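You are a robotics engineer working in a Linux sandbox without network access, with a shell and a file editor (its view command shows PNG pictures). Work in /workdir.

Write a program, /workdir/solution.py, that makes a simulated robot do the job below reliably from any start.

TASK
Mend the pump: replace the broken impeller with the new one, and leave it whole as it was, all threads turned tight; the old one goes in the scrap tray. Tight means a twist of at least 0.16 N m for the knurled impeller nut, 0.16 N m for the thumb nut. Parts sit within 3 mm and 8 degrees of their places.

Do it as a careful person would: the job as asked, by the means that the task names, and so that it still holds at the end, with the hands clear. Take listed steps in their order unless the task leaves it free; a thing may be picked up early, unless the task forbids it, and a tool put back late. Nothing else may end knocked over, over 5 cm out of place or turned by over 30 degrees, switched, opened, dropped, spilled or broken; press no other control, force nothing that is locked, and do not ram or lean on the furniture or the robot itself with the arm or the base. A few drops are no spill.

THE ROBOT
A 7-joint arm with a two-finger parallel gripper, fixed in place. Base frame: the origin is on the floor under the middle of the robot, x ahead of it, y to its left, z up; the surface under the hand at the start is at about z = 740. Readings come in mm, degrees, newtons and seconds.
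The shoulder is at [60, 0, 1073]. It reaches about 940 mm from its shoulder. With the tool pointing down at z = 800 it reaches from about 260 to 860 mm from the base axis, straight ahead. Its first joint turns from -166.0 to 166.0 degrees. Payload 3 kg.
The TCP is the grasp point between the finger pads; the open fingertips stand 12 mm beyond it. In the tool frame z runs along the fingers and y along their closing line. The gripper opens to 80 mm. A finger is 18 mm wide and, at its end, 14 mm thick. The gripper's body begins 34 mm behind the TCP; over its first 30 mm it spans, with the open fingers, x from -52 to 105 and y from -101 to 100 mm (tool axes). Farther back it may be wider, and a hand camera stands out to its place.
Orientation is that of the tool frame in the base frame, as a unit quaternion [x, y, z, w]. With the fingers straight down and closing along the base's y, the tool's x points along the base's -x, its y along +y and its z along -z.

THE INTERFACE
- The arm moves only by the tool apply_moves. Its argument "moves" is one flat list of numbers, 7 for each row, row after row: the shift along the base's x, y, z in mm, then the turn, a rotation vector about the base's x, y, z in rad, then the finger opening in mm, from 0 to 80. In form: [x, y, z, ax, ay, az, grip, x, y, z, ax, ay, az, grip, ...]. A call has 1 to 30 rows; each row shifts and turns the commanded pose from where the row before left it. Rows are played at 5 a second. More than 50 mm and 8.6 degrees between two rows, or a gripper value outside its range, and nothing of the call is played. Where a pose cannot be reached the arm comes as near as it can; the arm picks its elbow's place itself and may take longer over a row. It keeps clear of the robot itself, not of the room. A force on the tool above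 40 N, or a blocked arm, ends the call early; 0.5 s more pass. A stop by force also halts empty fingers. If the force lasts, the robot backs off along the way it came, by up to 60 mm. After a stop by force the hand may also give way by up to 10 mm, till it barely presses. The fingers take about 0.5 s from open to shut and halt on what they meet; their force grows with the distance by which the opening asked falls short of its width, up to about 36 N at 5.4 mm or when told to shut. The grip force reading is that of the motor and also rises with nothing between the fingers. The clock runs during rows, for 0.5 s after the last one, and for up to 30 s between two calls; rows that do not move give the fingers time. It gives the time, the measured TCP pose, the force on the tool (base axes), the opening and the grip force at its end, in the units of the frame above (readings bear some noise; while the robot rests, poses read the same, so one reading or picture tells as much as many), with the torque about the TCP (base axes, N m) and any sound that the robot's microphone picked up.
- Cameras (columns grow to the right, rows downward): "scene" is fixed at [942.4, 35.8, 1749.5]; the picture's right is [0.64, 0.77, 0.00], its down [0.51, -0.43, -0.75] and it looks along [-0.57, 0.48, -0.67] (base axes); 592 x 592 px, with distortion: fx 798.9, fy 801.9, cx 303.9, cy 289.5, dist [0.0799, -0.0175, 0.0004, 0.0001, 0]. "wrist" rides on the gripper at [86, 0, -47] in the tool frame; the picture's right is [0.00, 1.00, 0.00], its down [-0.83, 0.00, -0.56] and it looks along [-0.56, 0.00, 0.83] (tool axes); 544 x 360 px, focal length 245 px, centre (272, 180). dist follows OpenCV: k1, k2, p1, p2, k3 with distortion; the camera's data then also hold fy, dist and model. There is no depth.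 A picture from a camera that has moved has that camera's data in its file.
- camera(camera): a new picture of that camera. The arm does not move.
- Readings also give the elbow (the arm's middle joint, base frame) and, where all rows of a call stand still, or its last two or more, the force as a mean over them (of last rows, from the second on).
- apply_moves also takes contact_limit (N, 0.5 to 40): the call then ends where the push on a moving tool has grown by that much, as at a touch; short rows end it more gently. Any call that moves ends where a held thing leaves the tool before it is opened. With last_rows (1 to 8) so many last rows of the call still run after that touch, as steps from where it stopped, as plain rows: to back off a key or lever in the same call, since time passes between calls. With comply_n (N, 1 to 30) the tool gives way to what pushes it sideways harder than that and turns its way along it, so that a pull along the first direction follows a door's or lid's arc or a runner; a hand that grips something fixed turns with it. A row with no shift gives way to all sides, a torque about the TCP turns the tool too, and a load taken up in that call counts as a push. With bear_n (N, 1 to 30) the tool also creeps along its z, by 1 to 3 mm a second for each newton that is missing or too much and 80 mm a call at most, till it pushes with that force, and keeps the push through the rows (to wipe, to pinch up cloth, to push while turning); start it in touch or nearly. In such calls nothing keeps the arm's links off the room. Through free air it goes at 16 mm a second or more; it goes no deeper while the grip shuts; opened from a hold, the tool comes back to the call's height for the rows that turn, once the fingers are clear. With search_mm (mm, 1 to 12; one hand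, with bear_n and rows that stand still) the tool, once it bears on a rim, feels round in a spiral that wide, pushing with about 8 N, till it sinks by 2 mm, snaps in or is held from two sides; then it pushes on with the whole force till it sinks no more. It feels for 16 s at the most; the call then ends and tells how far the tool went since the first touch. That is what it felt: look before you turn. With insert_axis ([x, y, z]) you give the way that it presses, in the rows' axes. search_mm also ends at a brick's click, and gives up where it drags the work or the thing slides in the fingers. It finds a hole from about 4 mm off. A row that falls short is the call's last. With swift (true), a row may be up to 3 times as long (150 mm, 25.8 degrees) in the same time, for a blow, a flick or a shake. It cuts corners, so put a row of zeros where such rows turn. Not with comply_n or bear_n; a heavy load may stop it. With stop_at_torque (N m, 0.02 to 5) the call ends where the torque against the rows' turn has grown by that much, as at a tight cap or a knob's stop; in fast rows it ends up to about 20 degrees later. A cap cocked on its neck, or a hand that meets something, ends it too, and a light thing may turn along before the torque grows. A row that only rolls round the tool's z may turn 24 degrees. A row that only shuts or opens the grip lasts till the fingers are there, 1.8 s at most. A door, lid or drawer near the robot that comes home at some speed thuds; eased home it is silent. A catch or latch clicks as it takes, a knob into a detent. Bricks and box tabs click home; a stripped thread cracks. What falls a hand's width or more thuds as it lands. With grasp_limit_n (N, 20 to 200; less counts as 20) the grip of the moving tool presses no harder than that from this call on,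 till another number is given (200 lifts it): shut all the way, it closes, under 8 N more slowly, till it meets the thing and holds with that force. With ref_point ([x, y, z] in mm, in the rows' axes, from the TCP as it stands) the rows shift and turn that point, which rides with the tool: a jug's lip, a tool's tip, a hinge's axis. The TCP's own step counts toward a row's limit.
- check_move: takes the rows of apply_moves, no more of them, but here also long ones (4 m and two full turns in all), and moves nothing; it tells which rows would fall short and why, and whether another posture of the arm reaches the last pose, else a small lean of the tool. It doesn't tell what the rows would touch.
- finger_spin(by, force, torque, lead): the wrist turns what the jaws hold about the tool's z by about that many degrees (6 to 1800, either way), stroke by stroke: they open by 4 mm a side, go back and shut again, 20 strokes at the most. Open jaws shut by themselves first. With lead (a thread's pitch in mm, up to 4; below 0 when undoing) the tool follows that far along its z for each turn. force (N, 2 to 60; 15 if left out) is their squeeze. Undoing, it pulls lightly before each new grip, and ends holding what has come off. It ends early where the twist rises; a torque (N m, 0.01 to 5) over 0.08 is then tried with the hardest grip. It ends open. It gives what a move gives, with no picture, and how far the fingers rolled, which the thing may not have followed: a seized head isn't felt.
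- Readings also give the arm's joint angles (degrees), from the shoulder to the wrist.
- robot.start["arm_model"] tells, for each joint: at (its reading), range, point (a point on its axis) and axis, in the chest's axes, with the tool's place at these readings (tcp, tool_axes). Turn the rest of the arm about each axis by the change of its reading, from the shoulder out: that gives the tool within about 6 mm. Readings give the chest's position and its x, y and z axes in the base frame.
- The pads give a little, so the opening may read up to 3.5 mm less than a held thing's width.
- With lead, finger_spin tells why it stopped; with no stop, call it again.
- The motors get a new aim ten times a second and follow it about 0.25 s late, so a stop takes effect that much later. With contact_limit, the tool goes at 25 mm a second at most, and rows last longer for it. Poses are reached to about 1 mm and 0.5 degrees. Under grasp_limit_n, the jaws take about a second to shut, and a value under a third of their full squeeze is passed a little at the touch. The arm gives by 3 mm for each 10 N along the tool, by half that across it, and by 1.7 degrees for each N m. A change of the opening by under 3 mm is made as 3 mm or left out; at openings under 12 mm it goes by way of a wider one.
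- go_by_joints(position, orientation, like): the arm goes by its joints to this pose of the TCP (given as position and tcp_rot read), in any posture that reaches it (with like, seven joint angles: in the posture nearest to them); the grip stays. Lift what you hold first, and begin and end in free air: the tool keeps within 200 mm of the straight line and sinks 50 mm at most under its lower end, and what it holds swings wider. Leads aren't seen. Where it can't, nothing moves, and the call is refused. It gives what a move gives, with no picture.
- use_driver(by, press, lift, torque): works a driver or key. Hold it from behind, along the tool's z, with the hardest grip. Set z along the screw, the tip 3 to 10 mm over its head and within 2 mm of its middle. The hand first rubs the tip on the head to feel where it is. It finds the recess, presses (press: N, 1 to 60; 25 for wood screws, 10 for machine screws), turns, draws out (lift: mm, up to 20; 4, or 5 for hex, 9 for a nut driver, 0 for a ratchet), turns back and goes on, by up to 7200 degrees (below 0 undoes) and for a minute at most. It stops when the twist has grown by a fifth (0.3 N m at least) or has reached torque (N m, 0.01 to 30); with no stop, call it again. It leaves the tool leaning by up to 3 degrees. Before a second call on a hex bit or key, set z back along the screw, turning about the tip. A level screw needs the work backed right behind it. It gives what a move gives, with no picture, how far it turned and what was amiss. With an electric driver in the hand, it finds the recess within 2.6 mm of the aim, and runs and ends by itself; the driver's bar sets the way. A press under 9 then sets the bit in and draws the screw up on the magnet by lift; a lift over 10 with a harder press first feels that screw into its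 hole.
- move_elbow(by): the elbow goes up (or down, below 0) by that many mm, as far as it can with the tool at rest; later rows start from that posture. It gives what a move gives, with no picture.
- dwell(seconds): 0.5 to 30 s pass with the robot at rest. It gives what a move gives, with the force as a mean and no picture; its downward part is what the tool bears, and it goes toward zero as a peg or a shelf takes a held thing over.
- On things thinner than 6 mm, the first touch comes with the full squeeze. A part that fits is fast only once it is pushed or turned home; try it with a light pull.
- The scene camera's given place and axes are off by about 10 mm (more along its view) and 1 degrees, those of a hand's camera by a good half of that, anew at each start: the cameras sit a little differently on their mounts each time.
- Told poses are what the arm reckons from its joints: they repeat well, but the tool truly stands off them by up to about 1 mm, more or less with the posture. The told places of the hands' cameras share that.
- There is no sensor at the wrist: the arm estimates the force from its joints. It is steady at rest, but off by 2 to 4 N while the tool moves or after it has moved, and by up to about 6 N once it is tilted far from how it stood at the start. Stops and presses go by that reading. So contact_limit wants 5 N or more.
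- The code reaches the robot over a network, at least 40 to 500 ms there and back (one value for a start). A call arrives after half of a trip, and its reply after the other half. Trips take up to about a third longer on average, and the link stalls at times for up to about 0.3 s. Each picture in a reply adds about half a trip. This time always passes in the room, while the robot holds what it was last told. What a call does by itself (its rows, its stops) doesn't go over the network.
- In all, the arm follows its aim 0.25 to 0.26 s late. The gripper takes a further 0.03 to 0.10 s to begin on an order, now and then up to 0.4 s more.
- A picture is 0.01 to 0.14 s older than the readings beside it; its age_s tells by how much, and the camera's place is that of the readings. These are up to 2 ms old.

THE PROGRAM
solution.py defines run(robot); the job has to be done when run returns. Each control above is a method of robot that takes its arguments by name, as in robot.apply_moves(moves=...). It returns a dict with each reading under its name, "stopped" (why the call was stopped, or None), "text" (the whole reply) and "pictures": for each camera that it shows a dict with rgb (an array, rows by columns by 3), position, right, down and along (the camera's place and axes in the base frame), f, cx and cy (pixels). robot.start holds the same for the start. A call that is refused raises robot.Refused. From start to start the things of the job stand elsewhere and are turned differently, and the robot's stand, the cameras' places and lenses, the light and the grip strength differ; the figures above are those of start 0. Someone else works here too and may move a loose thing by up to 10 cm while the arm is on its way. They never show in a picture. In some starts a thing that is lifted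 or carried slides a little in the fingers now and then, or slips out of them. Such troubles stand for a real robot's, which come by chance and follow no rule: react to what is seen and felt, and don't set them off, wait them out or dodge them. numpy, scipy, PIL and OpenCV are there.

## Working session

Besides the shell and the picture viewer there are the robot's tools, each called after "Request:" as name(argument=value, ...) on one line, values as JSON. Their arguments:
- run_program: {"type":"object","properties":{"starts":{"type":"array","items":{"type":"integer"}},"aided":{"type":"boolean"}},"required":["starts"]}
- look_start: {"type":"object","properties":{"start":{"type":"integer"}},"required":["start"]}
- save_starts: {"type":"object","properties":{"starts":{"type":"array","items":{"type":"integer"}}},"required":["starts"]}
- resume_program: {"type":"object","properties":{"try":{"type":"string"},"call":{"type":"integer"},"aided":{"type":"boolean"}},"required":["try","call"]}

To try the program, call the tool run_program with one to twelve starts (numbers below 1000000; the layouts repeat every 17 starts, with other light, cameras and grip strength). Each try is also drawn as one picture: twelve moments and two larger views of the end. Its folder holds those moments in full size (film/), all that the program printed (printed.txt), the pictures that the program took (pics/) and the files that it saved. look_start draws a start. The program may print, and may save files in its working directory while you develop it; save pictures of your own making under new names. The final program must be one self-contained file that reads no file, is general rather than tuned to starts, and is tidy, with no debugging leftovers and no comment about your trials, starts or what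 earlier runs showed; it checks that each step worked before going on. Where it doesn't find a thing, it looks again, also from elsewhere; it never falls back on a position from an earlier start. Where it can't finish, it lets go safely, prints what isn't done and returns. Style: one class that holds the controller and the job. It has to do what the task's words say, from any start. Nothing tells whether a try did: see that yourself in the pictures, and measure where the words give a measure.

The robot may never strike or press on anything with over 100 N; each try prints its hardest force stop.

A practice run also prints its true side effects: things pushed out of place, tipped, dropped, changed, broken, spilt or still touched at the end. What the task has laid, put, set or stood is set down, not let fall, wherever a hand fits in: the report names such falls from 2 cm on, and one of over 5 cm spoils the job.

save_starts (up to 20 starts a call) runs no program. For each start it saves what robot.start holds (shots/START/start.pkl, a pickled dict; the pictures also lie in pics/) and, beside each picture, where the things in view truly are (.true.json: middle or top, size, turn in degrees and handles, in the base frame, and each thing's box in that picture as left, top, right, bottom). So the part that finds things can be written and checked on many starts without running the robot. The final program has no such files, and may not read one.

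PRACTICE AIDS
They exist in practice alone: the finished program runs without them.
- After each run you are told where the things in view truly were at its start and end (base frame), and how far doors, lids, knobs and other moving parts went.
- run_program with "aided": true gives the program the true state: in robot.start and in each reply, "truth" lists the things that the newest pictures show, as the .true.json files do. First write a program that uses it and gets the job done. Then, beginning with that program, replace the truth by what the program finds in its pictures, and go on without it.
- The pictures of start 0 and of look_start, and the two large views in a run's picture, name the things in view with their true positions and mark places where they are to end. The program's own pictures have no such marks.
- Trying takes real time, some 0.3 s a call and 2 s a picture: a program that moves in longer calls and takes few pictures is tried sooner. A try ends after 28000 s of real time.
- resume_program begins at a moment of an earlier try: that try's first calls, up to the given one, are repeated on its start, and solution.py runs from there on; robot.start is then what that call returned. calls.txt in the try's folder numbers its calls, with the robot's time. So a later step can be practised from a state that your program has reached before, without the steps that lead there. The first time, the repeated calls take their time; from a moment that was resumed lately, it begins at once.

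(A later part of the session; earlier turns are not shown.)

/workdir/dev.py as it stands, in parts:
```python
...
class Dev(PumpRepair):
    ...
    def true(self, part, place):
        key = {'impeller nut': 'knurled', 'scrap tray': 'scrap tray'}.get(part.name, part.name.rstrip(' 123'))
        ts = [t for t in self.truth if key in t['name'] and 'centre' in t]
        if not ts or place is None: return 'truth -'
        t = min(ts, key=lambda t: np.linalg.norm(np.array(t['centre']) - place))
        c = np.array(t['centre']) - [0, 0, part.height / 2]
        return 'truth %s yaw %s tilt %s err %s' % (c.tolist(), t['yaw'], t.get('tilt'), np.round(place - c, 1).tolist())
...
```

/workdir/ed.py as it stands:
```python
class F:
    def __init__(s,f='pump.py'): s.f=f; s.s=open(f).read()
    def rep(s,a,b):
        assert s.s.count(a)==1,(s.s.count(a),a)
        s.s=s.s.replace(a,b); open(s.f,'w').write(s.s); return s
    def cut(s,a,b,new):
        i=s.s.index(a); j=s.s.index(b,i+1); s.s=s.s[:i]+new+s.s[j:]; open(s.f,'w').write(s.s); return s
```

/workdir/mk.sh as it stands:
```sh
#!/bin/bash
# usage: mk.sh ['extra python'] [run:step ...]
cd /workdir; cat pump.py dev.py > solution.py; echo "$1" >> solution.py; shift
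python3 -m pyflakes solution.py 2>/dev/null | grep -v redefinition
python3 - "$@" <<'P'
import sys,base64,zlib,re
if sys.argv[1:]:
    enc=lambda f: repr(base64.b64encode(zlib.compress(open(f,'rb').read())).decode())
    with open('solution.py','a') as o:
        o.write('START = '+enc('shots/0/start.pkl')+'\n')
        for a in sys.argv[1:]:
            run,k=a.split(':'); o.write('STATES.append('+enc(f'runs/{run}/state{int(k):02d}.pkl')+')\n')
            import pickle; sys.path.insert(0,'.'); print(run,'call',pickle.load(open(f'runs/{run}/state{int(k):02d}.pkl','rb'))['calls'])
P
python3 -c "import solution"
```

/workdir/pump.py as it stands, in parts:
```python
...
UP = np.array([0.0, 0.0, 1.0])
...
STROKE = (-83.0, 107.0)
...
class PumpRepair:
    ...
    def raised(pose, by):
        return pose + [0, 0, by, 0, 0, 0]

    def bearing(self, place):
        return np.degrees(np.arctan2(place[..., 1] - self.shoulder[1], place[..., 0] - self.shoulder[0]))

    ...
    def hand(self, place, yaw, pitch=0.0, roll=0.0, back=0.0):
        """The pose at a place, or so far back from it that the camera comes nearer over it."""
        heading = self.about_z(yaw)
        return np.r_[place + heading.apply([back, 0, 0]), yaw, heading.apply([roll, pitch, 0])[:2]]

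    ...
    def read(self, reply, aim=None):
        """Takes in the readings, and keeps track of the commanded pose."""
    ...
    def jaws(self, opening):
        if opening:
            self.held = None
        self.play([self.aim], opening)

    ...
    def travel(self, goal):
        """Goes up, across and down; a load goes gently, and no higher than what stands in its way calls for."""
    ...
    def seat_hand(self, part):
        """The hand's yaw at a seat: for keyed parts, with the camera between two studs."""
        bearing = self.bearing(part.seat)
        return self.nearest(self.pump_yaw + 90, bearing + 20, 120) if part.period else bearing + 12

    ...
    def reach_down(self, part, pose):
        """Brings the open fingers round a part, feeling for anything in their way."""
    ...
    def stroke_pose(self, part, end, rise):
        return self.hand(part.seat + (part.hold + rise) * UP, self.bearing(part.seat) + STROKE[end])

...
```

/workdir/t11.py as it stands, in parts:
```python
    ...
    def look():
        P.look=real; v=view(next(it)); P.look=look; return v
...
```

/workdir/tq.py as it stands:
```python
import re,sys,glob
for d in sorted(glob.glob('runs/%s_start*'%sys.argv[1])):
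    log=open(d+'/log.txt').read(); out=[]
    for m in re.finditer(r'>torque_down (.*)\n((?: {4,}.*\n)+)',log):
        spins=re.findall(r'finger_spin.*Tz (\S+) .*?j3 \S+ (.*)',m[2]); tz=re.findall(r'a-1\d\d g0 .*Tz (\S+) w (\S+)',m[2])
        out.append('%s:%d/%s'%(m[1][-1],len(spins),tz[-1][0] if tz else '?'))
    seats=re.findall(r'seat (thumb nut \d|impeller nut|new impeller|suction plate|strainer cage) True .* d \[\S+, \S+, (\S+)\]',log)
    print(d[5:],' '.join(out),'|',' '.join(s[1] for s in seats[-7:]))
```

Request:
run_program(starts=[127,128], aided=true)

```text
start 127: the program ran to its end; ended at 1513 s after 657 calls; force stops 1, the hardest at 40 N; side effects: none; picture: runs/059_start127/film.png
truly, at the start (base frame, mm): new impeller middle [257.0, 452.0, 753.0], turned 115.0 degrees; suction plate middle [50.0, 615.0, 815.0], turned 0.0 degrees; strainer cage middle [50.0, 615.0, 831.0], turned 0.0 degrees; thumb nut middle [50.0, 669.0, 845.0], turned 0.0 degrees; thumb nut middle [3.0, 588.0, 845.0], turned 0.0 degrees; thumb nut middle [97.0, 588.0, 845.0], turned 0.0 degrees; scrap top [245.0, 662.0, 744.0], turned -105.0 degrees; scrap tray middle [245.0, 662.0, 755.0], turned -105.0 degrees
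truly, at the end (base frame, mm): suction plate middle [49.0, 615.0, 815.0], turned 0.0 degrees; strainer cage middle [50.0, 614.0, 831.0], turned 0.0 degrees; thumb nut middle [50.0, 669.0, 845.0], turned 122.0 degrees; thumb nut middle [3.0, 588.0, 845.0], turned 115.0 degrees; thumb nut middle [97.0, 588.0, 845.0], turned 106.0 degrees; broken impeller middle [243.0, 663.0, 757.0], turned -66.0 degrees; scrap top [245.0, 662.0, 744.0], turned -105.0 degrees; scrap tray middle [245.0, 662.0, 755.0], turned -105.0 degrees; leaflet middle [164.0, 933.0, 873.0], turned -8.0 degrees
394 TROUBLE the strainer cage slipped out of the fingers
Trying again: the strainer cage slipped out of the fingers.
423 SCAN strainer cage L31 True r15 z103 tilt12 | true err [0.7, 0.5, -2.6] tilt 12
477 SCAN strainer cage L35 True r211 z21 tilt0 | true err [-0.2, 0.2, -1.6] tilt 0
The pump is mended, and the broken impeller lies in the scrap tray.
t 1513.1 pics 82 calls 657

start 128: the program ran to its end; ended at 1301 s after 650 calls; force stops 0; side effects: none; picture: runs/059_start128/film.png
truly, at the start (base frame, mm): new impeller middle [411.0, 507.0, 753.0], turned 38.0 degrees; suction plate middle [470.0, 329.0, 815.0], turned -45.0 degrees; strainer cage middle [470.0, 329.0, 831.0], turned -45.0 degrees; thumb nut middle [508.0, 367.0, 845.0], turned -45.0 degrees; thumb nut middle [418.0, 343.0, 845.0], turned -45.0 degrees; thumb nut middle [484.0, 277.0, 845.0], turned -45.0 degrees; scrap top [695.0, 106.0, 744.0], turned 20.0 degrees
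truly, at the end (base frame, mm): suction plate middle [471.0, 329.0, 815.0], turned -45.0 degrees; strainer cage middle [471.0, 329.0, 831.0], turned -45.0 degrees; thumb nut middle [508.0, 367.0, 845.0], turned 65.0 degrees; thumb nut middle [418.0, 343.0, 845.0], turned 61.0 degrees; thumb nut middle [484.0, 277.0, 845.0], turned 67.0 degrees; broken impeller middle [695.0, 109.0, 757.0], turned -30.0 degrees; scrap top [695.0, 106.0, 744.0], turned 20.0 degrees; leaflet middle [715.0, 468.0, 873.0], turned -53.0 degrees; scrap tray middle [695.0, 106.0, 755.0], turned 20.0 degrees
608 TROUBLE the fingers missed the impeller nut
Trying again: the fingers missed the impeller nut.
626 SCAN impeller nut L53 True r317 z7 tilt2 | true err [-0.1, -0.5, 0.1] tilt 0
The pump is mended, and the broken impeller lies in the scrap tray.
t 1301.2 pics 80 calls 650
```

```bash
cd /workdir && cp pump.py solution.py && for s in 127 128; do echo == $s; grep -n -i -B3 -A2 "force limit\|stopped: force\|40 N\|above 40" runs/059_start$s/log.txt | cut -c1-260 | head -60; echo -- nut; grep -m1 -A3 "finger_spin" runs/059_start$s/log.txt | cut -c1-330; done
```

```text
== 127
750-    #545 1206.50 9r [0.4, -0.3, 0.2] a-190 g0  -> (4.90 588.40 850.70) F (3.90 -3.60 2.80) Tz -0.03 w 23.90 gf 37.10 j3 -12.30 
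751-    #546 1209.90 10r [0.0, 0.0, -0.5] a190 g36  -> (3.10 589.20 850.30) F (-0.40 0.60 1.90) Tz -0.03 w 35.90 gf 0.10 j3 22.40 
752-    #547 1212.80 9r [0.1, -0.2, 0.3] a-190 g0  -> (4.80 588.20 850.30) F (4.30 -4.50 1.40) Tz -0.16 w 24.10 gf 37.10 j3 -11.70 
753:    #548 1215.90 10r [0.0, 0.0, -0.5] a190 g36  -> (3.40 588.30 850.00) F (-0.70 -0.70 0.50) Tz -0.07 w 36.10 gf 0.10 j3 9.40 stopped in row 9: the force on the tool passed its limit at 40 N (the readings are from after the stop); the commanded pose is now
754-    #549 1218.10 6r [0.2, 0.4, 0.8] a-117 g0  -> (5.20 588.40 850.30) F (2.80 -4.70 2.90) Tz 0.11 w 23.90 gf 36.50 j3 -10.80 
755-    #550 1221.40 10r [0.0, 0.0, -0.0] a190 g36  -> (3.60 588.90 851.00) F (-1.10 0.40 0.30) Tz -0.13 w 35.90 gf 0.10 j3 23.30 
--
842-  #618 1413.40 13r [0.0, -0.0, 74.9] a95 g36  -> (50.70 669.40 924.80) F (-0.10 0.90 -0.60) Tz -0.14 w 35.70 gf 0.10 j3 -1.10 
843-  #619 LOOK 82 [50.7, 669.4, 924.8, 102.7, -0.1, -0.3]
844-  seat thumb nut 1 True ([0.0, 0.0, -0.4] 0.96) d [-0.0, 0.0, 0.1] truth [50.0, 669.0, 838.0] yaw 123.0 tilt 0 err [0.8, 0.5, -1.7]
845:STEP 15 call 619 time 1413.40 None 
846->retighten thumb nut 3
847-  #620 1417.30 12r [46.5, -81.3, -44.7] a91 g36  -> (97.50 587.90 880.70) F (-0.60 1.10 0.90) Tz -0.16 w 35.70 gf 0.00 j3 13.50 
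-- nut
    #409 902.70 finger_spin {'by': 120, 'force': 60, 'torque': 0.25} -> (51.40 615.00 826.50) F (0.50 0.20 0.20) Tz -0.08 w 34.90 gf 0.10 j3 18.60 fingers rolled: 1.0 | strokes: 2 | stopped: the twist at the wrist rose to the torque asked for
    #410 904.10 3r [-0.8, -0.4, -0.0] a8 g34  -> (50.10 613.90 826.60) F (-1.00 0.10 -0.10) Tz -0.13 w 34.90 gf 0.10 j3 20.30 
    #411 907.00 9r [0.1, 0.2, -0.0] a-190 g0  -> (49.30 614.50 827.20) F (-1.90 4.40 0.40) Tz -0.09 w 21.80 gf 36.80 j3 -15.60 
    #412 908.60 1r [0.0, 0.0, 0.0] a0 g34  -> (49.20 614.50 827.20) F (-0.20 0.40 0.50) Tz -0.29 w 33.60 gf 0.00 j3 -15.60 
== 128
538-  #404 767.40 14r [-0.1, -0.2, 75.0] a95 g34  -> (470.30 328.00 903.60) F (-0.20 -0.10 -1.10) Tz 0.06 w 33.70 gf 0.10 j3 5.00 
539-  #405 LOOK 60 [470.3, 328.0, 903.6, 50.9, 0.1, 0.0]
540-  seat impeller nut True ([0.0, 0.0, 0.6] 0.85) d [0.0, 0.0, 0.1] truth [470.0, 329.0, 814.0] yaw 71.0 tilt 0 err [0.1, -0.7, 0.6]
541:STEP 10 call 405 time 767.40 None 
542->put_on suction plate
543-  seat suction plate False ([0.0, 0.0, 0.6] 0.85) d [50.1, -198.5, -65.9] truth [520.0, 130.0, 739.5] yaw -45.0 tilt 0 err [0.4, 0.1, 1.0]
--
833-  #614 1215.40 13r [-0.2, 0.0, 75.0] a95 g36  -> (508.00 366.80 928.60) F (0.00 1.20 -0.10) Tz 0.01 w 35.60 gf 0.00 j3 -10.50 
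834-  #615 LOOK 80 [508.0, 366.8, 928.6, 51.3, 0.2, -0.2]
835-  seat thumb nut 1 True ([-0.0, 0.0, -0.2] 0.96) d [-0.0, 0.0, 0.3] truth [508.0, 367.0, 838.0] yaw 65.0 tilt 0 err [0.1, -0.3, 0.7]
836:STEP 15 call 615 time 1215.40 None 
837->retighten thumb nut 3
838-  #616 1218.60 12r [-24.3, -90.3, -45.2] a89 g36  -> (483.70 276.40 882.70) F (-0.50 1.90 1.40) Tz 0.09 w 35.60 gf 0.10 j3 -4.00 
-- nut
    #400 759.10 finger_spin {'by': 120, 'force': 60, 'torque': 0.25} -> (470.10 328.60 829.40) F (-0.10 0.40 -0.80) Tz -0.03 w 34.90 gf 0.10 j3 23.40 fingers rolled: 17.0 | strokes: 2 | stopped: the twist at the wrist rose to the torque asked for
    #401 760.40 3r [-0.0, -0.3, -0.7] a19 g34  -> (470.50 328.20 828.80) F (-0.50 0.50 0.20) Tz -0.01 w 34.90 gf 0.10 j3 27.00 
    #402 763.00 9r [-0.1, 0.0, -0.0] a-190 g0  -> (470.20 328.60 828.60) F (-0.90 1.00 -0.50) Tz 0.22 w 21.80 gf 32.00 j3 -6.30 
    #403 764.00 1r [0.0, 0.0, 0.0] a0 g34  -> (470.30 328.60 828.70) F (-0.30 0.40 -0.50) Tz 0.10 w 33.70 gf 0.00 j3 -6.20 
```

```bash
cd /workdir && sed -n 735,760p runs/059_start127/log.txt | cut -c1-420; grep -H "passed its limit" runs/0[45]*/log.txt | cut -c1-210 | tail -40
```

```text
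    #530 1159.30 10r [0.0, 0.0, -0.5] a190 g36  -> (3.30 588.80 855.10) F (-0.30 0.40 1.40) Tz -0.14 w 36.10 gf 0.10 j3 18.00 
    #531 1162.10 9r [0.1, -0.0, 0.1] a-190 g0  -> (4.90 588.20 855.10) F (3.80 -4.80 1.30) Tz -0.08 w 23.90 gf 37.10 j3 -15.00 
    #532 1165.60 10r [0.0, 0.0, -0.5] a190 g36  -> (3.20 589.40 854.00) F (-0.80 0.50 0.00) Tz -0.14 w 35.90 gf 0.00 j3 20.10 
    #533 1168.80 9r [0.1, -0.2, 0.3] a-190 g0  -> (4.60 588.20 853.50) F (2.80 -4.50 1.30) Tz -0.08 w 23.90 gf 37.20 j3 -14.80 
    #534 1172.30 10r [0.0, 0.0, -0.5] a190 g36  -> (3.10 589.50 853.70) F (0.90 0.80 1.50) Tz -0.17 w 35.90 gf 0.10 j3 19.50 
    #535 1175.10 9r [0.1, -0.2, 0.2] a-190 g0  -> (4.50 588.00 853.10) F (0.80 -4.70 3.30) Tz -0.11 w 23.90 gf 37.60 j3 -13.80 
    #536 1178.40 10r [0.0, 0.0, -0.5] a190 g36  -> (2.70 588.90 852.40) F (-0.10 0.20 1.10) Tz -0.17 w 35.90 gf 0.00 j3 20.90 
    #537 1181.20 9r [0.3, -0.1, 0.5] a-190 g0  -> (4.80 588.10 852.10) F (4.60 -2.00 1.30) Tz -0.25 w 24.10 gf 37.30 j3 -13.20 
    #538 1184.70 10r [0.0, 0.0, -0.5] a190 g36  -> (3.20 589.20 852.70) F (-1.00 1.70 0.40) Tz -0.05 w 36.10 gf 0.00 j3 21.20 
    #539 1187.60 9r [0.1, -0.2, 0.2] a-190 g0  -> (4.80 588.10 852.30) F (4.20 -3.00 2.30) Tz -0.10 w 23.90 gf 37.20 j3 -13.20 
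    #540 1191.00 10r [0.0, 0.0, -0.5] a190 g36  -> (3.00 589.80 852.00) F (0.00 0.20 0.20) Tz -0.04 w 35.90 gf 0.10 j3 21.70 
    #541 1193.90 9r [0.2, -0.3, 0.3] a-190 g0  -> (4.90 588.10 851.30) F (3.60 -3.30 1.10) Tz -0.01 w 23.90 gf 36.20 j3 -12.50 
    #542 1197.20 10r [0.0, 0.0, -0.5] a190 g36  -> (3.10 589.70 851.50) F (0.40 -0.80 0.30) Tz -0.07 w 35.90 gf 0.10 j3 22.20 
    #543 1200.20 9r [0.1, -0.3, 0.3] a-190 g0  -> (4.60 588.00 850.70) F (1.90 -1.30 2.30) Tz -0.01 w 23.70 gf 37.50 j3 -12.20 
    #544 1203.70 10r [-0.3, 0.2, -0.0] a190 g36  -> (2.40 589.70 851.10) F (-0.50 0.60 0.80) Tz -0.26 w 35.70 gf 0.10 j3 23.20 
    #545 1206.50 9r [0.4, -0.3, 0.2] a-190 g0  -> (4.90 588.40 850.70) F (3.90 -3.60 2.80) Tz -0.03 w 23.90 gf 37.10 j3 -12.30 
    #546 1209.90 10r [0.0, 0.0, -0.5] a190 g36  -> (3.10 589.20 850.30) F (-0.40 0.60 1.90) Tz -0.03 w 35.90 gf 0.10 j3 22.40 
    #547 1212.80 9r [0.1, -0.2, 0.3] a-190 g0  -> (4.80 588.20 850.30) F (4.30 -4.50 1.40) Tz -0.16 w 24.10 gf 37.10 j3 -11.70 
    #548 1215.90 10r [0.0, 0.0, -0.5] a190 g36  -> (3.40 588.30 850.00) F (-0.70 -0.70 0.50) Tz -0.07 w 36.10 gf 0.10 j3 9.40 stopped in row 9: the force on the tool passed its limit at 40 N (the readings are from after the stop); the commanded pose is now the measured one
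    #549 1218.10 6r [0.2, 0.4, 0.8] a-117 g0  -> (5.20 588.40 850.30) F (2.80 -4.70 2.90) Tz 0.11 w 23.90 gf 36.50 j3 -10.80 
    #550 1221.40 10r [0.0, 0.0, -0.0] a190 g36  -> (3.60 588.90 851.00) F (-1.10 0.40 0.30) Tz -0.13 w 35.90 gf 0.10 j3 23.30 
    #551 1224.30 9r [-0.0, -0.1, -0.1] a-190 g0  -> (5.10 588.20 852.10) F (4.20 -5.30 4.50) Tz 0.20 w 23.70 gf 36.50 j3 -11.00 
    #552 1227.70 10r [0.0, 0.0, 0.0] a190 g36  -> (3.90 589.60 850.80) F (-1.10 0.70 0.20) Tz -0.17 w 35.70 gf 0.10 j3 23.70 
    #553 1230.60 9r [-0.1, -0.3, -0.0] a-190 g0  -> (5.70 588.30 852.20) F (3.90 -4.60 3.60) Tz 0.12 w 23.70 gf 37.00 j3 -10.90 
    #554 1234.00 10r [0.0, 0.0, 0.0] a190 g36  -> (3.00 589.50 851.00) F (-0.70 0.30 0.00) Tz -0.02 w 35.70 gf 0.10 j3 23.60 
    #555 1236.90 9r [0.2, -0.2, -0.1] a-190 g0  -> (5.60 588.40 850.80) F (2.80 -4.40 2.60) Tz 0.09 w 23.90 gf 36.90 j3 -10.50 
runs/040_start6/log.txt:        #378 835.90 2r [0.0, 0.0, -25.0] a0 g38  -> (-0.50 607.90 859.80) F (-1.80 -1.90 2.80) Tz -0.11 w 38.10 gf 0.90 j3 1.90 stopped in row 2: the force on the tool passed its limit a
runs/040_start6/log.txt:        #411 907.40 2r [0.0, 0.0, -25.0] a0 g38  -> (-0.50 614.70 861.00) F (-3.80 -2.30 2.30) Tz -0.12 w 38.40 gf 1.50 j3 3.50 stopped in row 2: the force on the tool passed its limit a
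runs/040_start6/log.txt:        #442 976.00 2r [0.0, 0.0, -25.0] a0 g38  -> (2.80 608.20 859.60) F (-2.20 -1.40 1.10) Tz -0.09 w 38.10 gf 0.90 j3 10.90 stopped in row 2: the force on the tool passed its limit a
runs/040_start6/log.txt:      #962 2125.40 1r [0.0, 0.0, 0.0] a0 g0  -> (147.80 540.00 756.00) F (0.80 2.20 -0.90) Tz 0.21 w 0.00 gf 0.00 j3 4.40 stopped in row 1: the force on the tool passed its limit at 43 N
runs/041_start9/log.txt:    #565 1039.40 15r [0.0, 0.0, 0.0] a0 g14 {'bear_n': 28} -> (470.40 328.70 826.00) F (1.50 -2.60 -2.40) Tz -0.19 w 14.40 gf 0.00 j3 -4.90 stopped in row 9: the force on the tool passed
runs/042_start31/log.txt:    #326 631.10 15r [0.0, 0.0, 0.0] a0 g14 {'bear_n': 28} -> (198.90 715.80 826.20) F (-3.10 0.50 -1.20) Tz 0.07 w 14.40 gf 0.00 j3 16.40 stopped in row 8: the force on the tool passed 
runs/042_start32/log.txt:    #354 721.50 15r [0.0, 0.0, 0.0] a0 g14 {'bear_n': 28} -> (150.60 664.70 825.30) F (-0.90 0.60 0.40) Tz 0.04 w 14.50 gf 0.20 j3 15.90 stopped in row 6: the force on the tool passed i
runs/042_start33/log.txt:    #343 592.20 15r [0.0, 0.0, 0.0] a0 g14 {'bear_n': 28} -> (150.10 614.90 825.60) F (0.70 0.70 1.90) Tz -0.02 w 14.20 gf 0.00 j3 20.30 stopped in row 12: the force on the tool passed 
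runs/042_start38/log.txt:    #313 632.20 15r [0.0, 0.0, 0.0] a0 g14 {'bear_n': 28} -> (149.40 665.20 826.30) F (-0.50 0.20 1.40) Tz -0.01 w 14.30 gf 0.00 j3 25.90 stopped in row 7: the force on the tool passed 
runs/042_start39/log.txt:    #307 616.80 3r [-0.3, -0.3, 24.1] a-0 g14  -> (100.70 614.70 826.20) F (0.70 -1.00 0.60) Tz 0.07 w 14.40 gf 0.10 j3 26.10 stopped in row 2: the force on the tool passed its limit at
runs/042_start42/log.txt:    #331 616.40 15r [0.0, 0.0, 0.0] a0 g14 {'bear_n': 28} -> (50.30 615.10 826.20) F (0.30 0.30 1.50) Tz 0.07 w 14.60 gf 0.10 j3 29.10 stopped in row 9: the force on the tool passed its
runs/053_start107/log.txt:      #111 217.30 24r [0.0, 0.0, -57.9] a0 g0 {'contact_limit': 6} -> (-30.50 479.80 753.70) F (-0.20 -0.40 -0.20) Tz -0.03 w 23.80 gf 42.50 j3 10.20 stopped in row 22: the force on th
runs/053_start26/log.txt:    #319 623.00 12r [0.0, 0.0, 0.0] a0 g14 {'bear_n': 28} -> (470.90 329.10 826.20) F (0.90 2.30 -1.40) Tz 0.06 w 14.50 gf 0.00 j3 15.00 stopped in row 2: the force on the tool passed i
runs/053_start34/log.txt:    #335 650.90 12r [0.0, 0.0, 0.0] a0 g14 {'bear_n': 28} -> (200.10 665.50 826.60) F (-0.30 0.30 -0.80) Tz -0.05 w 14.50 gf 0.00 j3 24.10 stopped in row 2: the force on the tool passed
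runs/054_start34/log.txt:      #261 536.40 29r [0.0, 0.0, -57.8] a0 g0 {'contact_limit': 6} -> (140.10 500.50 754.10) F (-0.30 -1.20 3.20) Tz 0.05 w 21.80 gf 36.10 j3 23.20 stopped in row 27: the force on the t
runs/059_start127/log.txt:    #548 1215.90 10r [0.0, 0.0, -0.5] a190 g36  -> (3.40 588.30 850.00) F (-0.70 -0.70 0.50) Tz -0.07 w 36.10 gf 0.10 j3 9.40 stopped in row 9: the force on the tool passed its limit a
```

View /workdir/runs/059_start127/film.png

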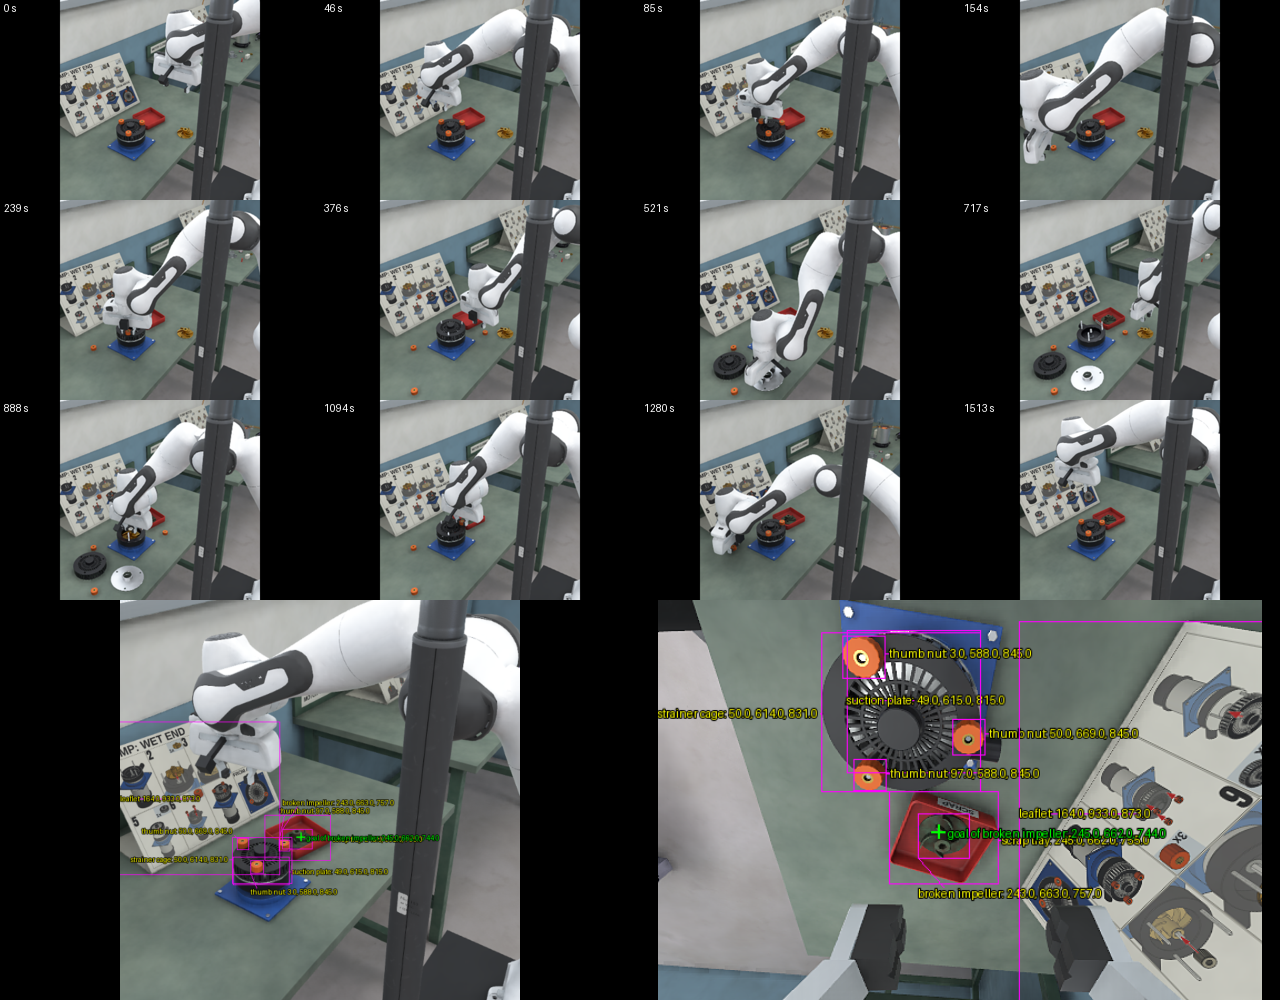

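```bash
cd /workdir && python3 - <<'E'
import re,glob,numpy as np
rows=[]
for f in sorted(glob.glob('runs/04[2-9]_start*/log.txt')+glob.glob('runs/05*_start*/log.txt')):
    log=open(f).read()
    c=re.findall(r'calib .* \[\S+, \S+, (\S+)\] \S+ truth',log)
    z=[float(m) for b in re.findall(r'>(?:run_down|torque_down) thumb nut \d\n((?: {4,}.*\n)+)',log) for m in re.findall(r' a190 g36 .*?-> \(\S+ \S+ (\S+)\)',b)]
    zn=[float(m) for b in re.findall(r'>(?:run_down|torque_down) impeller nut\n((?: {4,}.*\n)+)',log) for m in re.findall(r' a190 g34 .*?-> \(\S+ \S+ (\S+)\)',b)]
    if c and z: rows.append((f.split('/')[1],float(c[-1])-740,min(z)-12-838,min(zn or [np.nan])-12-814))
for r in rows: print('%s table err %.1f  tips over cage %.1f  tips over hub top %.1f'%r)
a=np.array([r[1:] for r in rows]); print(np.nanmean(a,0),np.nanstd(a,0),np.nanmin(a,0),np.nanmax(a,0))
E
grep -n "hold\b" pump.py | cut -c1-170
```

```text
042_start23 table err 0.0  tips over cage 1.4  tips over hub top 1.8
042_start27 table err 0.0  tips over cage 1.1  tips over hub top 1.5
042_start28 table err -0.2  tips over cage 1.5  tips over hub top 1.5
042_start31 table err -0.8  tips over cage 1.3  tips over hub top 0.5
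042_start32 table err -1.6  tips over cage -0.7  tips over hub top -0.6
042_start33 table err -1.0  tips over cage 1.2  tips over hub top 0.9
042_start34 table err -0.3  tips over cage 1.7  tips over hub top 1.9
042_start36 table err 0.0  tips over cage 1.6  tips over hub top 1.8
042_start38 table err -0.4  tips over cage 1.6  tips over hub top 1.7
042_start39 table err -0.2  tips over cage 1.1  tips over hub top 1.0
042_start42 table err -0.1  tips over cage 1.5  tips over hub top 2.0
042_start46 table err 0.3  tips over cage 1.9  tips over hub top 1.7
052_start102 table err 0.0  tips over cage 1.7  tips over hub top 2.3
052_start103 table err -0.5  tips over cage 0.7  tips over hub top 1.0
052_start105 table err -1.0  tips over cage -0.1  tips over hub top 0.9
052_start107 table err -1.1  tips over cage 0.5  tips over hub top 1.3
056_start122 table err 0.0  tips over cage 1.8  tips over hub top 2.0
059_start127 table err -1.7  tips over cage -0.2  tips over hub top 0.2
059_start128 table err 0.5  tips over cage 2.4  tips over hub top 2.8
[-0.42631579  1.15789474  1.37894737] [0.59722349 0.7720893  0.77226867] [-1.7 -0.7 -0.6] [0.5 2.4 2.8]
47:# hold: the height of the TCP over its underside. level, tip: the heights of its seat and of what it slips over.
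52:    hold=14.5, width=24, opening=36, level=98, tip=STUD_TIP, lead=1.0)
56:    hold=14.2, width=22, opening=34, level=74, tip=SHAFT_TIP, lead=1.25)
60:    hold=42.5, width=33, opening=48, level=70, tip=STUD_TIP, lead=0)
65:    hold=18.5, width=41, opening=55, level=66, tip=STUD_TIP, lead=0)
69:    hold=25.6, width=22.4, opening=36, level=47, tip=SHAFT_TIP, lead=0)
72:    colour='red', face=(52, 30), radius=86, body=30, height=30, period=90, hold=30, level=0)
820:            pose = self.hand(part.seat + part.hold * UP, yaw)
903:            choices = [(0.01 * abs(turn), self.hand(part.place + part.hold * UP, fitting + turn))
925:                    place = part.place + part.axis * (part.hold + 0.14 * abs(upright))
933:        over = self.raised(pose, part.height + 18 - part.hold)
950:        self.hold(part)
953:    def hold(self, part, pitch=0.0, roll=0.0, rough=False):
1055:                self.hold(part, pitch, roll, rough=True)
1059:        raise RuntimeError(f'the fingers did not get hold of the {part.name}')
1099:        self.move(self.viewpoint(part, self.hand(place + part.hold * UP, pose[3])))
1141:        return self.hand(part.seat + (part.hold + rise) * UP, self.bearing(part.seat) + STROKE[end])
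1161:                part.place = self.pose[:3] - part.hold * UP
1162:                self.hold(part)
1203:        pose = self.hand(self.knurled.seat + (part.level - self.knurled.level + part.hold) * UP, self.seat_hand(part))
1220:                part.place = self.pose[:3] - (part.hold + 3) * UP
1221:                self.hold(part)
1305:                self.reach_down(part, self.hand(part.place + part.hold * UP, self.seat_hand(part)))
```

```bash
cd /workdir && python3 - <<'E'
from ed import F
F('pump.py').rep("""        return self.hand(part.seat + (part.hold + rise) * UP, self.bearing(part.seat) + STROKE[end])
""","""        \"\"\"The pose at one end of a stroke, never so low that the fingertips rub on what lies under the nut.\"\"\"
        return self.hand(part.seat + (part.hold + max(rise, 1.4)) * UP, self.bearing(part.seat) + STROKE[end])
""")
E
awk 'length>120' pump.py; ./mk.sh; python3 tq.py 059; python3 tq.py 052; python3 tq.py 056
```

```text
059_start127 t:1/-0.09 3:1/0.17 2:1/0.08 1:1/0.11 3:1/0.05 2:1/0.07 1:1/0.17 | -0.7 0.4 0.4 -0.2 0.0 -0.6 0.1
059_start128 t:1/0.22 3:1/0.07 2:1/0.15 1:1/0.14 3:1/0.09 2:1/0.06 1:1/0.20 | 0.4 0.1 0.6 -0.1 0.1 -0.0 0.3
052_start102 t:1/0.32 3:1/0.35 2:1/0.43 1:1/0.26 3:1/0.32 2:1/0.31 1:1/0.35 | 0.0 -0.3 -0.0 -0.4 0.1 -0.1 0.0
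052_start103 t:1/0.23 3:1/0.37 2:1/0.39 1:1/0.15 3:1/0.47 2:1/0.34 1:1/0.31 | -1.2 1.0 0.2 -0.4 1.3 1.2 0.5
052_start105 t:1/0.32 3:1/0.41 2:1/0.21 1:1/0.13 3:1/0.24 2:1/0.30 1:1/0.18 | -0.3 -0.2 -0.7 -0.1 0.7 0.8 1.5
052_start107 t:1/0.19 3:1/0.46 2:1/0.16 1:1/0.08 3:1/0.34 2:1/0.30 1:1/0.08 | -0.2 -0.2 -0.4 -0.1 0.0 -0.6 -0.2
056_start122 t:1/0.13 3:1/0.04 2:1/0.17 1:1/0.23 3:1/0.35 2:1/0.19 1:1/0.40 | 0.3 -0.2 -0.0 -0.4 0.3 -0.1 -0.3
```

Request:
run_program(starts=[127,32,105,128], aided=true)

```text
start 127: the program ran to its end; ended at 1498 s after 665 calls; force stops 0; side effects: none; picture: runs/060_start127/film.png
truly, at the start (base frame, mm): new impeller middle [257.0, 452.0, 753.0], turned 115.0 degrees; suction plate middle [50.0, 615.0, 815.0], turned 0.0 degrees; strainer cage middle [50.0, 615.0, 831.0], turned 0.0 degrees; thumb nut middle [50.0, 669.0, 845.0], turned 0.0 degrees; thumb nut middle [3.0, 588.0, 845.0], turned 0.0 degrees; thumb nut middle [97.0, 588.0, 845.0], turned 0.0 degrees; scrap top [245.0, 662.0, 744.0], turned -105.0 degrees; scrap tray middle [245.0, 662.0, 755.0], turned -105.0 degrees
truly, at the end (base frame, mm): suction plate middle [50.0, 614.0, 815.0], turned 0.0 degrees; strainer cage middle [50.0, 615.0, 831.0], turned 0.0 degrees; thumb nut middle [50.0, 669.0, 845.0], turned -83.0 degrees; thumb nut middle [3.0, 588.0, 845.0], turned 112.0 degrees; thumb nut middle [97.0, 588.0, 845.0], turned 108.0 degrees; broken impeller middle [243.0, 664.0, 757.0], turned -66.0 degrees; scrap top [245.0, 662.0, 744.0], turned -105.0 degrees; scrap tray middle [245.0, 662.0, 755.0], turned -105.0 degrees; leaflet middle [164.0, 933.0, 873.0], turned -8.0 degrees
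1192 SCAN thumb nut 1 L72 True r162 z7 tilt3 | true err [1.0, 1.5, -1.3] tilt 0
1247 SCAN thumb nut 1 L76 True r180 z7 tilt1 | true err [0.6, 1.7, -1.7] tilt 0
1247 TROUBLE the thumb nut 1 needs a new grip
Trying again: the thumb nut 1 needs a new grip.
The pump is mended, and the broken impeller lies in the scrap tray.
t 1498.1 pics 83 calls 665

start 32: the program ran to its end; ended at 1428 s after 660 calls; force stops 0; side effects: none; picture: runs/060_start32/film.png
truly, at the start (base frame, mm): new impeller middle [291.0, 583.0, 753.0], turned -8.0 degrees; suction plate middle [150.0, 665.0, 815.0], turned 0.0 degrees; strainer cage middle [150.0, 665.0, 831.0], turned 0.0 degrees; thumb nut middle [150.0, 719.0, 845.0], turned 0.0 degrees; thumb nut middle [103.0, 638.0, 845.0], turned 0.0 degrees; thumb nut middle [197.0, 638.0, 845.0], turned 0.0 degrees; scrap top [375.0, 769.0, 744.0], turned 16.0 degrees
truly, at the end (base frame, mm): suction plate middle [151.0, 666.0, 815.0], turned 0.0 degrees; strainer cage middle [151.0, 666.0, 831.0], turned 0.0 degrees; thumb nut middle [150.0, 719.0, 845.0], turned 95.0 degrees; thumb nut middle [103.0, 638.0, 845.0], turned 112.0 degrees; thumb nut middle [197.0, 638.0, 845.0], turned -113.0 degrees; broken impeller middle [371.0, 757.0, 757.0], turned -13.0 degrees; scrap top [375.0, 769.0, 744.0], turned 16.0 degrees; leaflet middle [95.0, 981.0, 873.0], turned 6.0 degrees; scrap tray middle [375.0, 769.0, 755.0], turned 16.0 degrees
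The pump is mended, and the broken impeller lies in the scrap tray.
t 1427.9 pics 74 calls 660

start 105: the program ran to its end; ended at 1263 s after 632 calls; force stops 0; side effects: none; picture: runs/060_start105/film.png
truly, at the start (base frame, mm): new impeller middle [393.0, 600.0, 753.0], turned 91.0 degrees; suction plate middle [200.0, 715.0, 815.0], turned 0.0 degrees; strainer cage middle [200.0, 715.0, 831.0], turned 0.0 degrees; thumb nut middle [200.0, 769.0, 845.0], turned 0.0 degrees; thumb nut middle [153.0, 688.0, 845.0], turned 0.0 degrees; thumb nut middle [247.0, 688.0, 845.0], turned 0.0 degrees; scrap top [396.0, 786.0, 744.0], turned -29.0 degrees
truly, at the end (base frame, mm): suction plate middle [201.0, 715.0, 815.0], turned 0.0 degrees; strainer cage middle [201.0, 715.0, 831.0], turned 0.0 degrees; thumb nut middle [200.0, 769.0, 845.0], turned 134.0 degrees; thumb nut middle [153.0, 688.0, 845.0], turned 97.0 degrees; thumb nut middle [247.0, 688.0, 845.0], turned 103.0 degrees; broken impeller middle [394.0, 771.0, 757.0], turned 146.0 degrees; scrap top [396.0, 786.0, 744.0], turned -29.0 degrees; scrap tray middle [396.0, 786.0, 755.0], turned -29.0 degrees; leaflet middle [335.0, 1036.0, 873.0], turned 1.0 degrees
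The pump is mended, and the broken impeller lies in the scrap tray.
t 1262.8 pics 74 calls 632

start 128: the program ran to its end; ended at 1295 s after 634 calls; force stops 0; side effects: none; picture: runs/060_start128/film.png
truly, at the start (base frame, mm): new impeller middle [411.0, 507.0, 753.0], turned 38.0 degrees; suction plate middle [470.0, 329.0, 815.0], turned -45.0 degrees; strainer cage middle [470.0, 329.0, 831.0], turned -45.0 degrees; thumb nut middle [508.0, 367.0, 845.0], turned -45.0 degrees; thumb nut middle [418.0, 343.0, 845.0], turned -45.0 degrees; thumb nut middle [484.0, 277.0, 845.0], turned -45.0 degrees; scrap top [695.0, 106.0, 744.0], turned 20.0 degrees
truly, at the end (base frame, mm): suction plate middle [470.0, 329.0, 815.0], turned -45.0 degrees; strainer cage middle [471.0, 329.0, 831.0], turned -45.0 degrees; thumb nut middle [508.0, 367.0, 845.0], turned 63.0 degrees; thumb nut middle [418.0, 343.0, 845.0], turned 65.0 degrees; thumb nut middle [484.0, 277.0, 845.0], turned 70.0 degrees; broken impeller middle [697.0, 110.0, 757.0], turned -30.0 degrees; scrap top [695.0, 106.0, 744.0], turned 20.0 degrees; leaflet middle [715.0, 468.0, 873.0], turned -53.0 degrees; scrap tray middle [695.0, 106.0, 755.0], turned 20.0 degrees
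The pump is mended, and the broken impeller lies in the scrap tray.
t 1295.0 pics 75 calls 634
```

```bash
cd /workdir && cp pump.py solution.py && python3 tq.py 060; grep -h "finger_spin" runs/060*/log.txt | sed 's/.*j3 [^ ]* //' | sort | uniq -c | sort -rn | cut -c1-150; python3 - <<'E'
import re,glob,numpy as np
for f in sorted(glob.glob('runs/05[269]_start*/log.txt')+glob.glob('runs/060_start*/log.txt')):
    log=open(f).read()
    c=re.findall(r'calib .* \[\S+, \S+, (\S+)\] \S+ truth',log)
    z=[float(m) for b in re.findall(r'>(?:run_down|torque_down) thumb nut \d\n((?: {4,}.*\n)+)',log) for m in re.findall(r' a190 g36 .*?-> \(\S+ \S+ (\S+)\)',b)]
    out=[]
    for name in ('impeller nut','thumb nut \\d'):
        d=[]
        for b in re.findall(r'>run_down %s\n((?: {4,}.*\n)+)'%name,log):
            t=np.array([float(x) for x in re.findall(r' a-190 g0 .*? Tz (\S+)',b)])
            d.append(t[-2:].mean()-t[:5].mean())
        out.append(np.round(d,2).tolist())
    print(f.split('/')[1],'tips over cage %.1f'%(min(z)-850),'twist, tight minus free:',*out)
E
```

```text
060_start105 t:1/0.33 3:1/0.40 2:1/0.15 1:1/0.18 3:1/0.35 2:1/0.19 1:1/0.17 | -1.0 -0.7 -0.4 0.5 -0.2 1.6 0.2
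060_start127 t:1/0.11 3:1/0.01 2:1/-0.09 1:1/0.02 3:1/-0.08 2:1/0.04 1:1/0.15 | -0.6 -0.1 0.2 -0.3 0.5 0.3 0.1
060_start128 t:2/0.18 3:1/0.30 2:1/0.08 1:1/0.33 3:1/0.19 2:1/0.20 1:1/0.31 | 0.4 -0.1 -0.0 0.1 -0.1 0.0 0.1
060_start32 t:1/0.20 3:1/0.21 2:1/0.22 1:1/0.10 3:1/0.11 2:1/0.18 1:1/0.18 | -0.2 0.2 0.6 0.2 0.9 0.3 0.4
     14 fingers rolled: 1.0 | strokes: 2 | stopped: the twist at the wrist rose to the torque asked for
     10 fingers rolled: 2.0 | strokes: 2 | stopped: the twist at the wrist rose to the torque asked for
      3 fingers rolled: 0.0 | strokes: 2 | stopped: the twist at the wrist rose to the torque asked for
      1 fingers rolled: 21.0 | strokes: 2 | stopped: the twist at the wrist rose to the torque asked for
      1 fingers rolled: 120.0 | strokes: 3
052_start102 tips over cage 1.7 twist, tight minus free: [0.12] [0.22, 0.24, 0.19]
052_start103 tips over cage 0.7 twist, tight minus free: [0.18] [0.32, 0.02, 0.16]
052_start105 tips over cage -0.1 twist, tight minus free: [0.1] [0.03, 0.16, 0.2]
052_start107 tips over cage 0.5 twist, tight minus free: [0.12] [0.38, 0.24, 0.13]
056_start122 tips over cage 1.8 twist, tight minus free: [0.14] [-0.01, 0.09, 0.31]
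059_start127 tips over cage -0.2 twist, tight minus free: [0.19] [0.21, 0.28, 0.21]
059_start128 tips over cage 2.4 twist, tight minus free: [0.03] [0.1, 0.15, 0.21]
060_start105 tips over cage 1.2 twist, tight minus free: [0.08] [0.28, 0.08, 0.17]
060_start127 tips over cage 1.2 twist, tight minus free: [0.14] [0.22, 0.16, 0.05]
060_start128 tips over cage 2.6 twist, tight minus free: [0.11] [0.09, 0.11, 0.16]
060_start32 tips over cage 1.9 twist, tight minus free: [0.15] [0.23, 0.29, -0.01]
```

```bash
cd /workdir && grep -m1 -B6 -A12 "rolled: 120" runs/060_start128/log.txt | cut -c1-250; echo; grep -h "finger_spin" runs/04[2-9]*/log.txt runs/05*/log.txt | sed 's/.*j3 [^ ]* //; s/rolled: [0-9]\.0/rolled: <10/' | sort | uniq -c | sort -rn | cut -c1-150 | head -20; cat > probe.py <<'E'
def main(d):
    parts = [d.knurled] if d.skip == 10 else d.nuts
    for part in parts:
        def state():
            d.travel(d.raised(d.hand(part.seat + part.hold * UP, d.seat_hand(part)), 75)); d.look()
            return d.true(part, part.seat).split(' tilt')[0]
        d.grip = part.opening
        print(part.name, 'before', state())
        for torque in (0.17, 0.21, 0.25):
            d.travel(d.stroke_pose(part, 1, 30)); d.reach_down(part, d.stroke_pose(part, 1, 0))
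            r = d.robot.finger_spin(by=60, force=60, torque=torque); d.read(r); d.jaws(part.opening)
            print('  ', torque, 'rolled', r.get('fingers rolled'), 'stop' if r['stopped'] else 'no stop', state())
E
./mk.sh "$(cat probe.py)" 060_start128:10 060_start127:10 060_start127:18 060_start32:18
```

```text
    #372 699.60 10r [-0.2, 0.1, 0.0] a190 g34  -> (470.00 328.90 830.60) F (0.00 0.80 0.20) Tz -0.05 w 33.60 gf 0.10 j3 24.10 
    #373 702.20 9r [0.0, -0.1, -0.1] a-190 g0  -> (470.40 328.40 830.30) F (-0.50 -0.30 0.00) Tz 0.15 w 21.60 gf 32.20 j3 -10.70 
    #374 705.10 10r [-0.1, 0.0, 0.0] a190 g34  -> (470.00 328.90 830.50) F (-0.40 0.60 -0.60) Tz -0.06 w 33.60 gf 0.10 j3 22.70 
    #375 707.70 9r [0.0, -0.1, -0.0] a-190 g0  -> (470.00 328.70 830.40) F (-0.60 1.80 1.10) Tz 0.11 w 21.60 gf 32.10 j3 -11.80 
  >torque_down impeller nut
    #376 710.50 10r [0.0, -0.1, -0.0] a190 g34  -> (470.50 328.70 829.80) F (-0.50 1.00 -0.30) Tz 0.11 w 33.60 gf 0.10 j3 23.70 
    #377 727.80 finger_spin {'by': 120, 'force': 60, 'torque': 0.25} -> (470.60 328.60 829.60) F (-0.50 0.30 0.30) Tz 0.01 w 34.20 gf 0.00 j3 8.10 fingers rolled: 120.0 | strokes: 3
    #378 730.00 8r [-0.5, -0.2, 0.8] a122 g34  -> (469.80 328.80 830.00) F (0.90 1.00 -0.50) Tz -0.01 w 34.20 gf 0.00 j3 31.00 
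    #379 731.10 move_elbow {'by': 60} -> (469.80 329.00 830.30) F (0.50 1.50 -0.20) Tz 0.03 w 34.20 gf 0.10 j3 19.80 
    #380 733.70 9r [0.3, -0.6, 0.1] a-190 g0  -> (470.20 328.80 830.90) F (2.00 2.80 -0.40) Tz 0.23 w 21.80 gf 32.00 j3 -14.60 
    #381 736.50 10r [-0.0, -0.1, -0.2] a190 g34  -> (470.10 328.70 830.80) F (-0.50 -0.50 -0.50) Tz 0.16 w 33.70 gf 0.10 j3 19.60 
    #382 749.00 finger_spin {'by': 120, 'force': 60, 'torque': 0.25} -> (470.00 329.10 830.60) F (-1.40 0.50 0.10) Tz 0.08 w 35.00 gf 0.00 j3 15.70 fingers rolled: 21.0 | strokes: 2 | stopped: the twist at the wrist rose to the torque asked for
    #383 750.10 3r [0.1, -0.7, -0.2] a24 g34  -> (470.10 328.50 830.60) F (-0.90 1.30 -0.40) Tz -0.01 w 35.00 gf 0.10 j3 20.10 
    #384 752.70 9r [-0.0, -0.0, -0.1] a-190 g0  -> (470.40 328.60 830.70) F (-1.00 0.80 0.40) Tz 0.18 w 21.80 gf 32.10 j3 -14.10 
    #385 753.70 1r [0.0, 0.0, 0.0] a0 g34  -> (470.40 328.60 830.70) F (-1.50 1.40 0.10) Tz 0.04 w 33.70 gf 0.00 j3 -14.00 
  #386 757.10 14r [-0.2, -0.1, 73.4] a95 g34  -> (469.70 328.60 903.50) F (-0.10 1.10 -0.50) Tz 0.00 w 33.70 gf 0.00 j3 -3.30 
  #387 LOOK 55 [469.7, 328.6, 903.5, 50.7, 0.2, -0.2]
  seat impeller nut True ([-0.0, -0.1, 0.9] 0.81) d [0.1, -0.1, -0.1] truth [470.0, 329.0, 814.0] yaw 70.0 tilt 0 err [0.1, -0.6, 0.7]
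STEP 10 call 387 time 757.10 None 

    126 fingers rolled: <10 | strokes: 2 | stopped: the twist at the wrist rose to the torque asked for
      3 fingers rolled: 16.0 | strokes: 2 | stopped: the twist at the wrist rose to the torque asked for
      2 fingers rolled: 17.0 | strokes: 2 | stopped: the twist at the wrist rose to the torque asked for
      2 fingers rolled: 15.0 | strokes: 2 | stopped: the twist at the wrist rose to the torque asked for
060_start128 call 387
060_start127 call 379
060_start127 call 661
060_start32 call 656
```

Request:
resume_program(try="060_start128", call=387, aided=true)

```text
start 128: the program ran to its end; ended at 829 s after 30 calls; force stops 0; side effects: none; picture: runs/061_start128/film.png
truly, at the start (base frame, mm): new impeller middle [411.0, 507.0, 753.0], turned 38.0 degrees; suction plate middle [470.0, 329.0, 815.0], turned -45.0 degrees; strainer cage middle [470.0, 329.0, 831.0], turned -45.0 degrees; thumb nut middle [508.0, 367.0, 845.0], turned -45.0 degrees; thumb nut middle [418.0, 343.0, 845.0], turned -45.0 degrees; thumb nut middle [484.0, 277.0, 845.0], turned -45.0 degrees; scrap top [695.0, 106.0, 744.0], turned 20.0 degrees
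truly, at the end (base frame, mm): new impeller middle [470.0, 329.0, 800.0], turned 15.0 degrees; suction plate middle [520.0, 130.0, 749.0], turned -45.0 degrees; strainer cage middle [290.0, 420.0, 761.0], turned -45.0 degrees; knurled impeller nut middle [470.0, 329.0, 821.0], turned 70.0 degrees; thumb nut middle [606.0, 216.0, 747.0], turned 74.0 degrees; thumb nut middle [310.0, 546.0, 747.0], turned 75.0 degrees; thumb nut middle [380.0, 605.0, 747.0], turned 80.0 degrees; broken impeller middle [697.0, 110.0, 757.0], turned -30.0 degrees; leaflet middle [715.0, 468.0, 873.0], turned -53.0 degrees; scrap tray middle [695.0, 106.0, 755.0], turned 20.0 degrees
impeller nut before truth [470.0, 329.0, 814.0] yaw 70.0
   0.17 rolled 0.0 stop truth [470.0, 329.0, 814.0] yaw 70.0
   0.21 rolled 2.0 stop truth [470.0, 329.0, 814.0] yaw 70.0
   0.25 rolled 22.0 stop truth [470.0, 329.0, 814.0] yaw 70.0
t 828.9 pics 59 calls 417
```

Request:
resume_program(try="060_start127", call=379, aided=true)

```text
start 127: the program ran to its end; ended at 900 s after 35 calls; force stops 0; side effects: none; picture: runs/062_start127/film.png
truly, at the start (base frame, mm): new impeller middle [257.0, 452.0, 753.0], turned 115.0 degrees; suction plate middle [50.0, 615.0, 815.0], turned 0.0 degrees; strainer cage middle [50.0, 615.0, 831.0], turned 0.0 degrees; thumb nut middle [50.0, 669.0, 845.0], turned 0.0 degrees; thumb nut middle [3.0, 588.0, 845.0], turned 0.0 degrees; thumb nut middle [97.0, 588.0, 845.0], turned 0.0 degrees; scrap top [245.0, 662.0, 744.0], turned -105.0 degrees; scrap tray middle [245.0, 662.0, 755.0], turned -105.0 degrees
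truly, at the end (base frame, mm): new impeller middle [50.0, 615.0, 800.0], turned 120.0 degrees; suction plate middle [-121.0, 489.0, 749.0], turned 0.0 degrees; strainer cage middle [-151.0, 645.0, 761.0], turned 0.0 degrees; knurled impeller nut middle [50.0, 615.0, 821.0], turned 114.0 degrees; thumb nut middle [-70.0, 735.0, 747.0], turned -141.0 degrees; thumb nut middle [-235.0, 556.0, 747.0], turned 120.0 degrees; thumb nut middle [385.0, 611.0, 747.0], turned 117.0 degrees; broken impeller middle [243.0, 664.0, 757.0], turned -66.0 degrees; scrap top [245.0, 662.0, 744.0], turned -105.0 degrees; scrap tray middle [245.0, 662.0, 755.0], turned -105.0 degrees; leaflet middle [164.0, 933.0, 873.0], turned -8.0 degrees
impeller nut before truth [50.0, 615.0, 814.0] yaw 114.0
   0.17 rolled 2.0 stop truth [50.0, 615.0, 814.0] yaw 114.0
   0.21 rolled 2.0 stop truth [50.0, 615.0, 814.0] yaw 114.0
   0.25 rolled 2.0 stop truth [50.0, 615.0, 814.0] yaw 114.0
t 899.7 pics 58 calls 414
```

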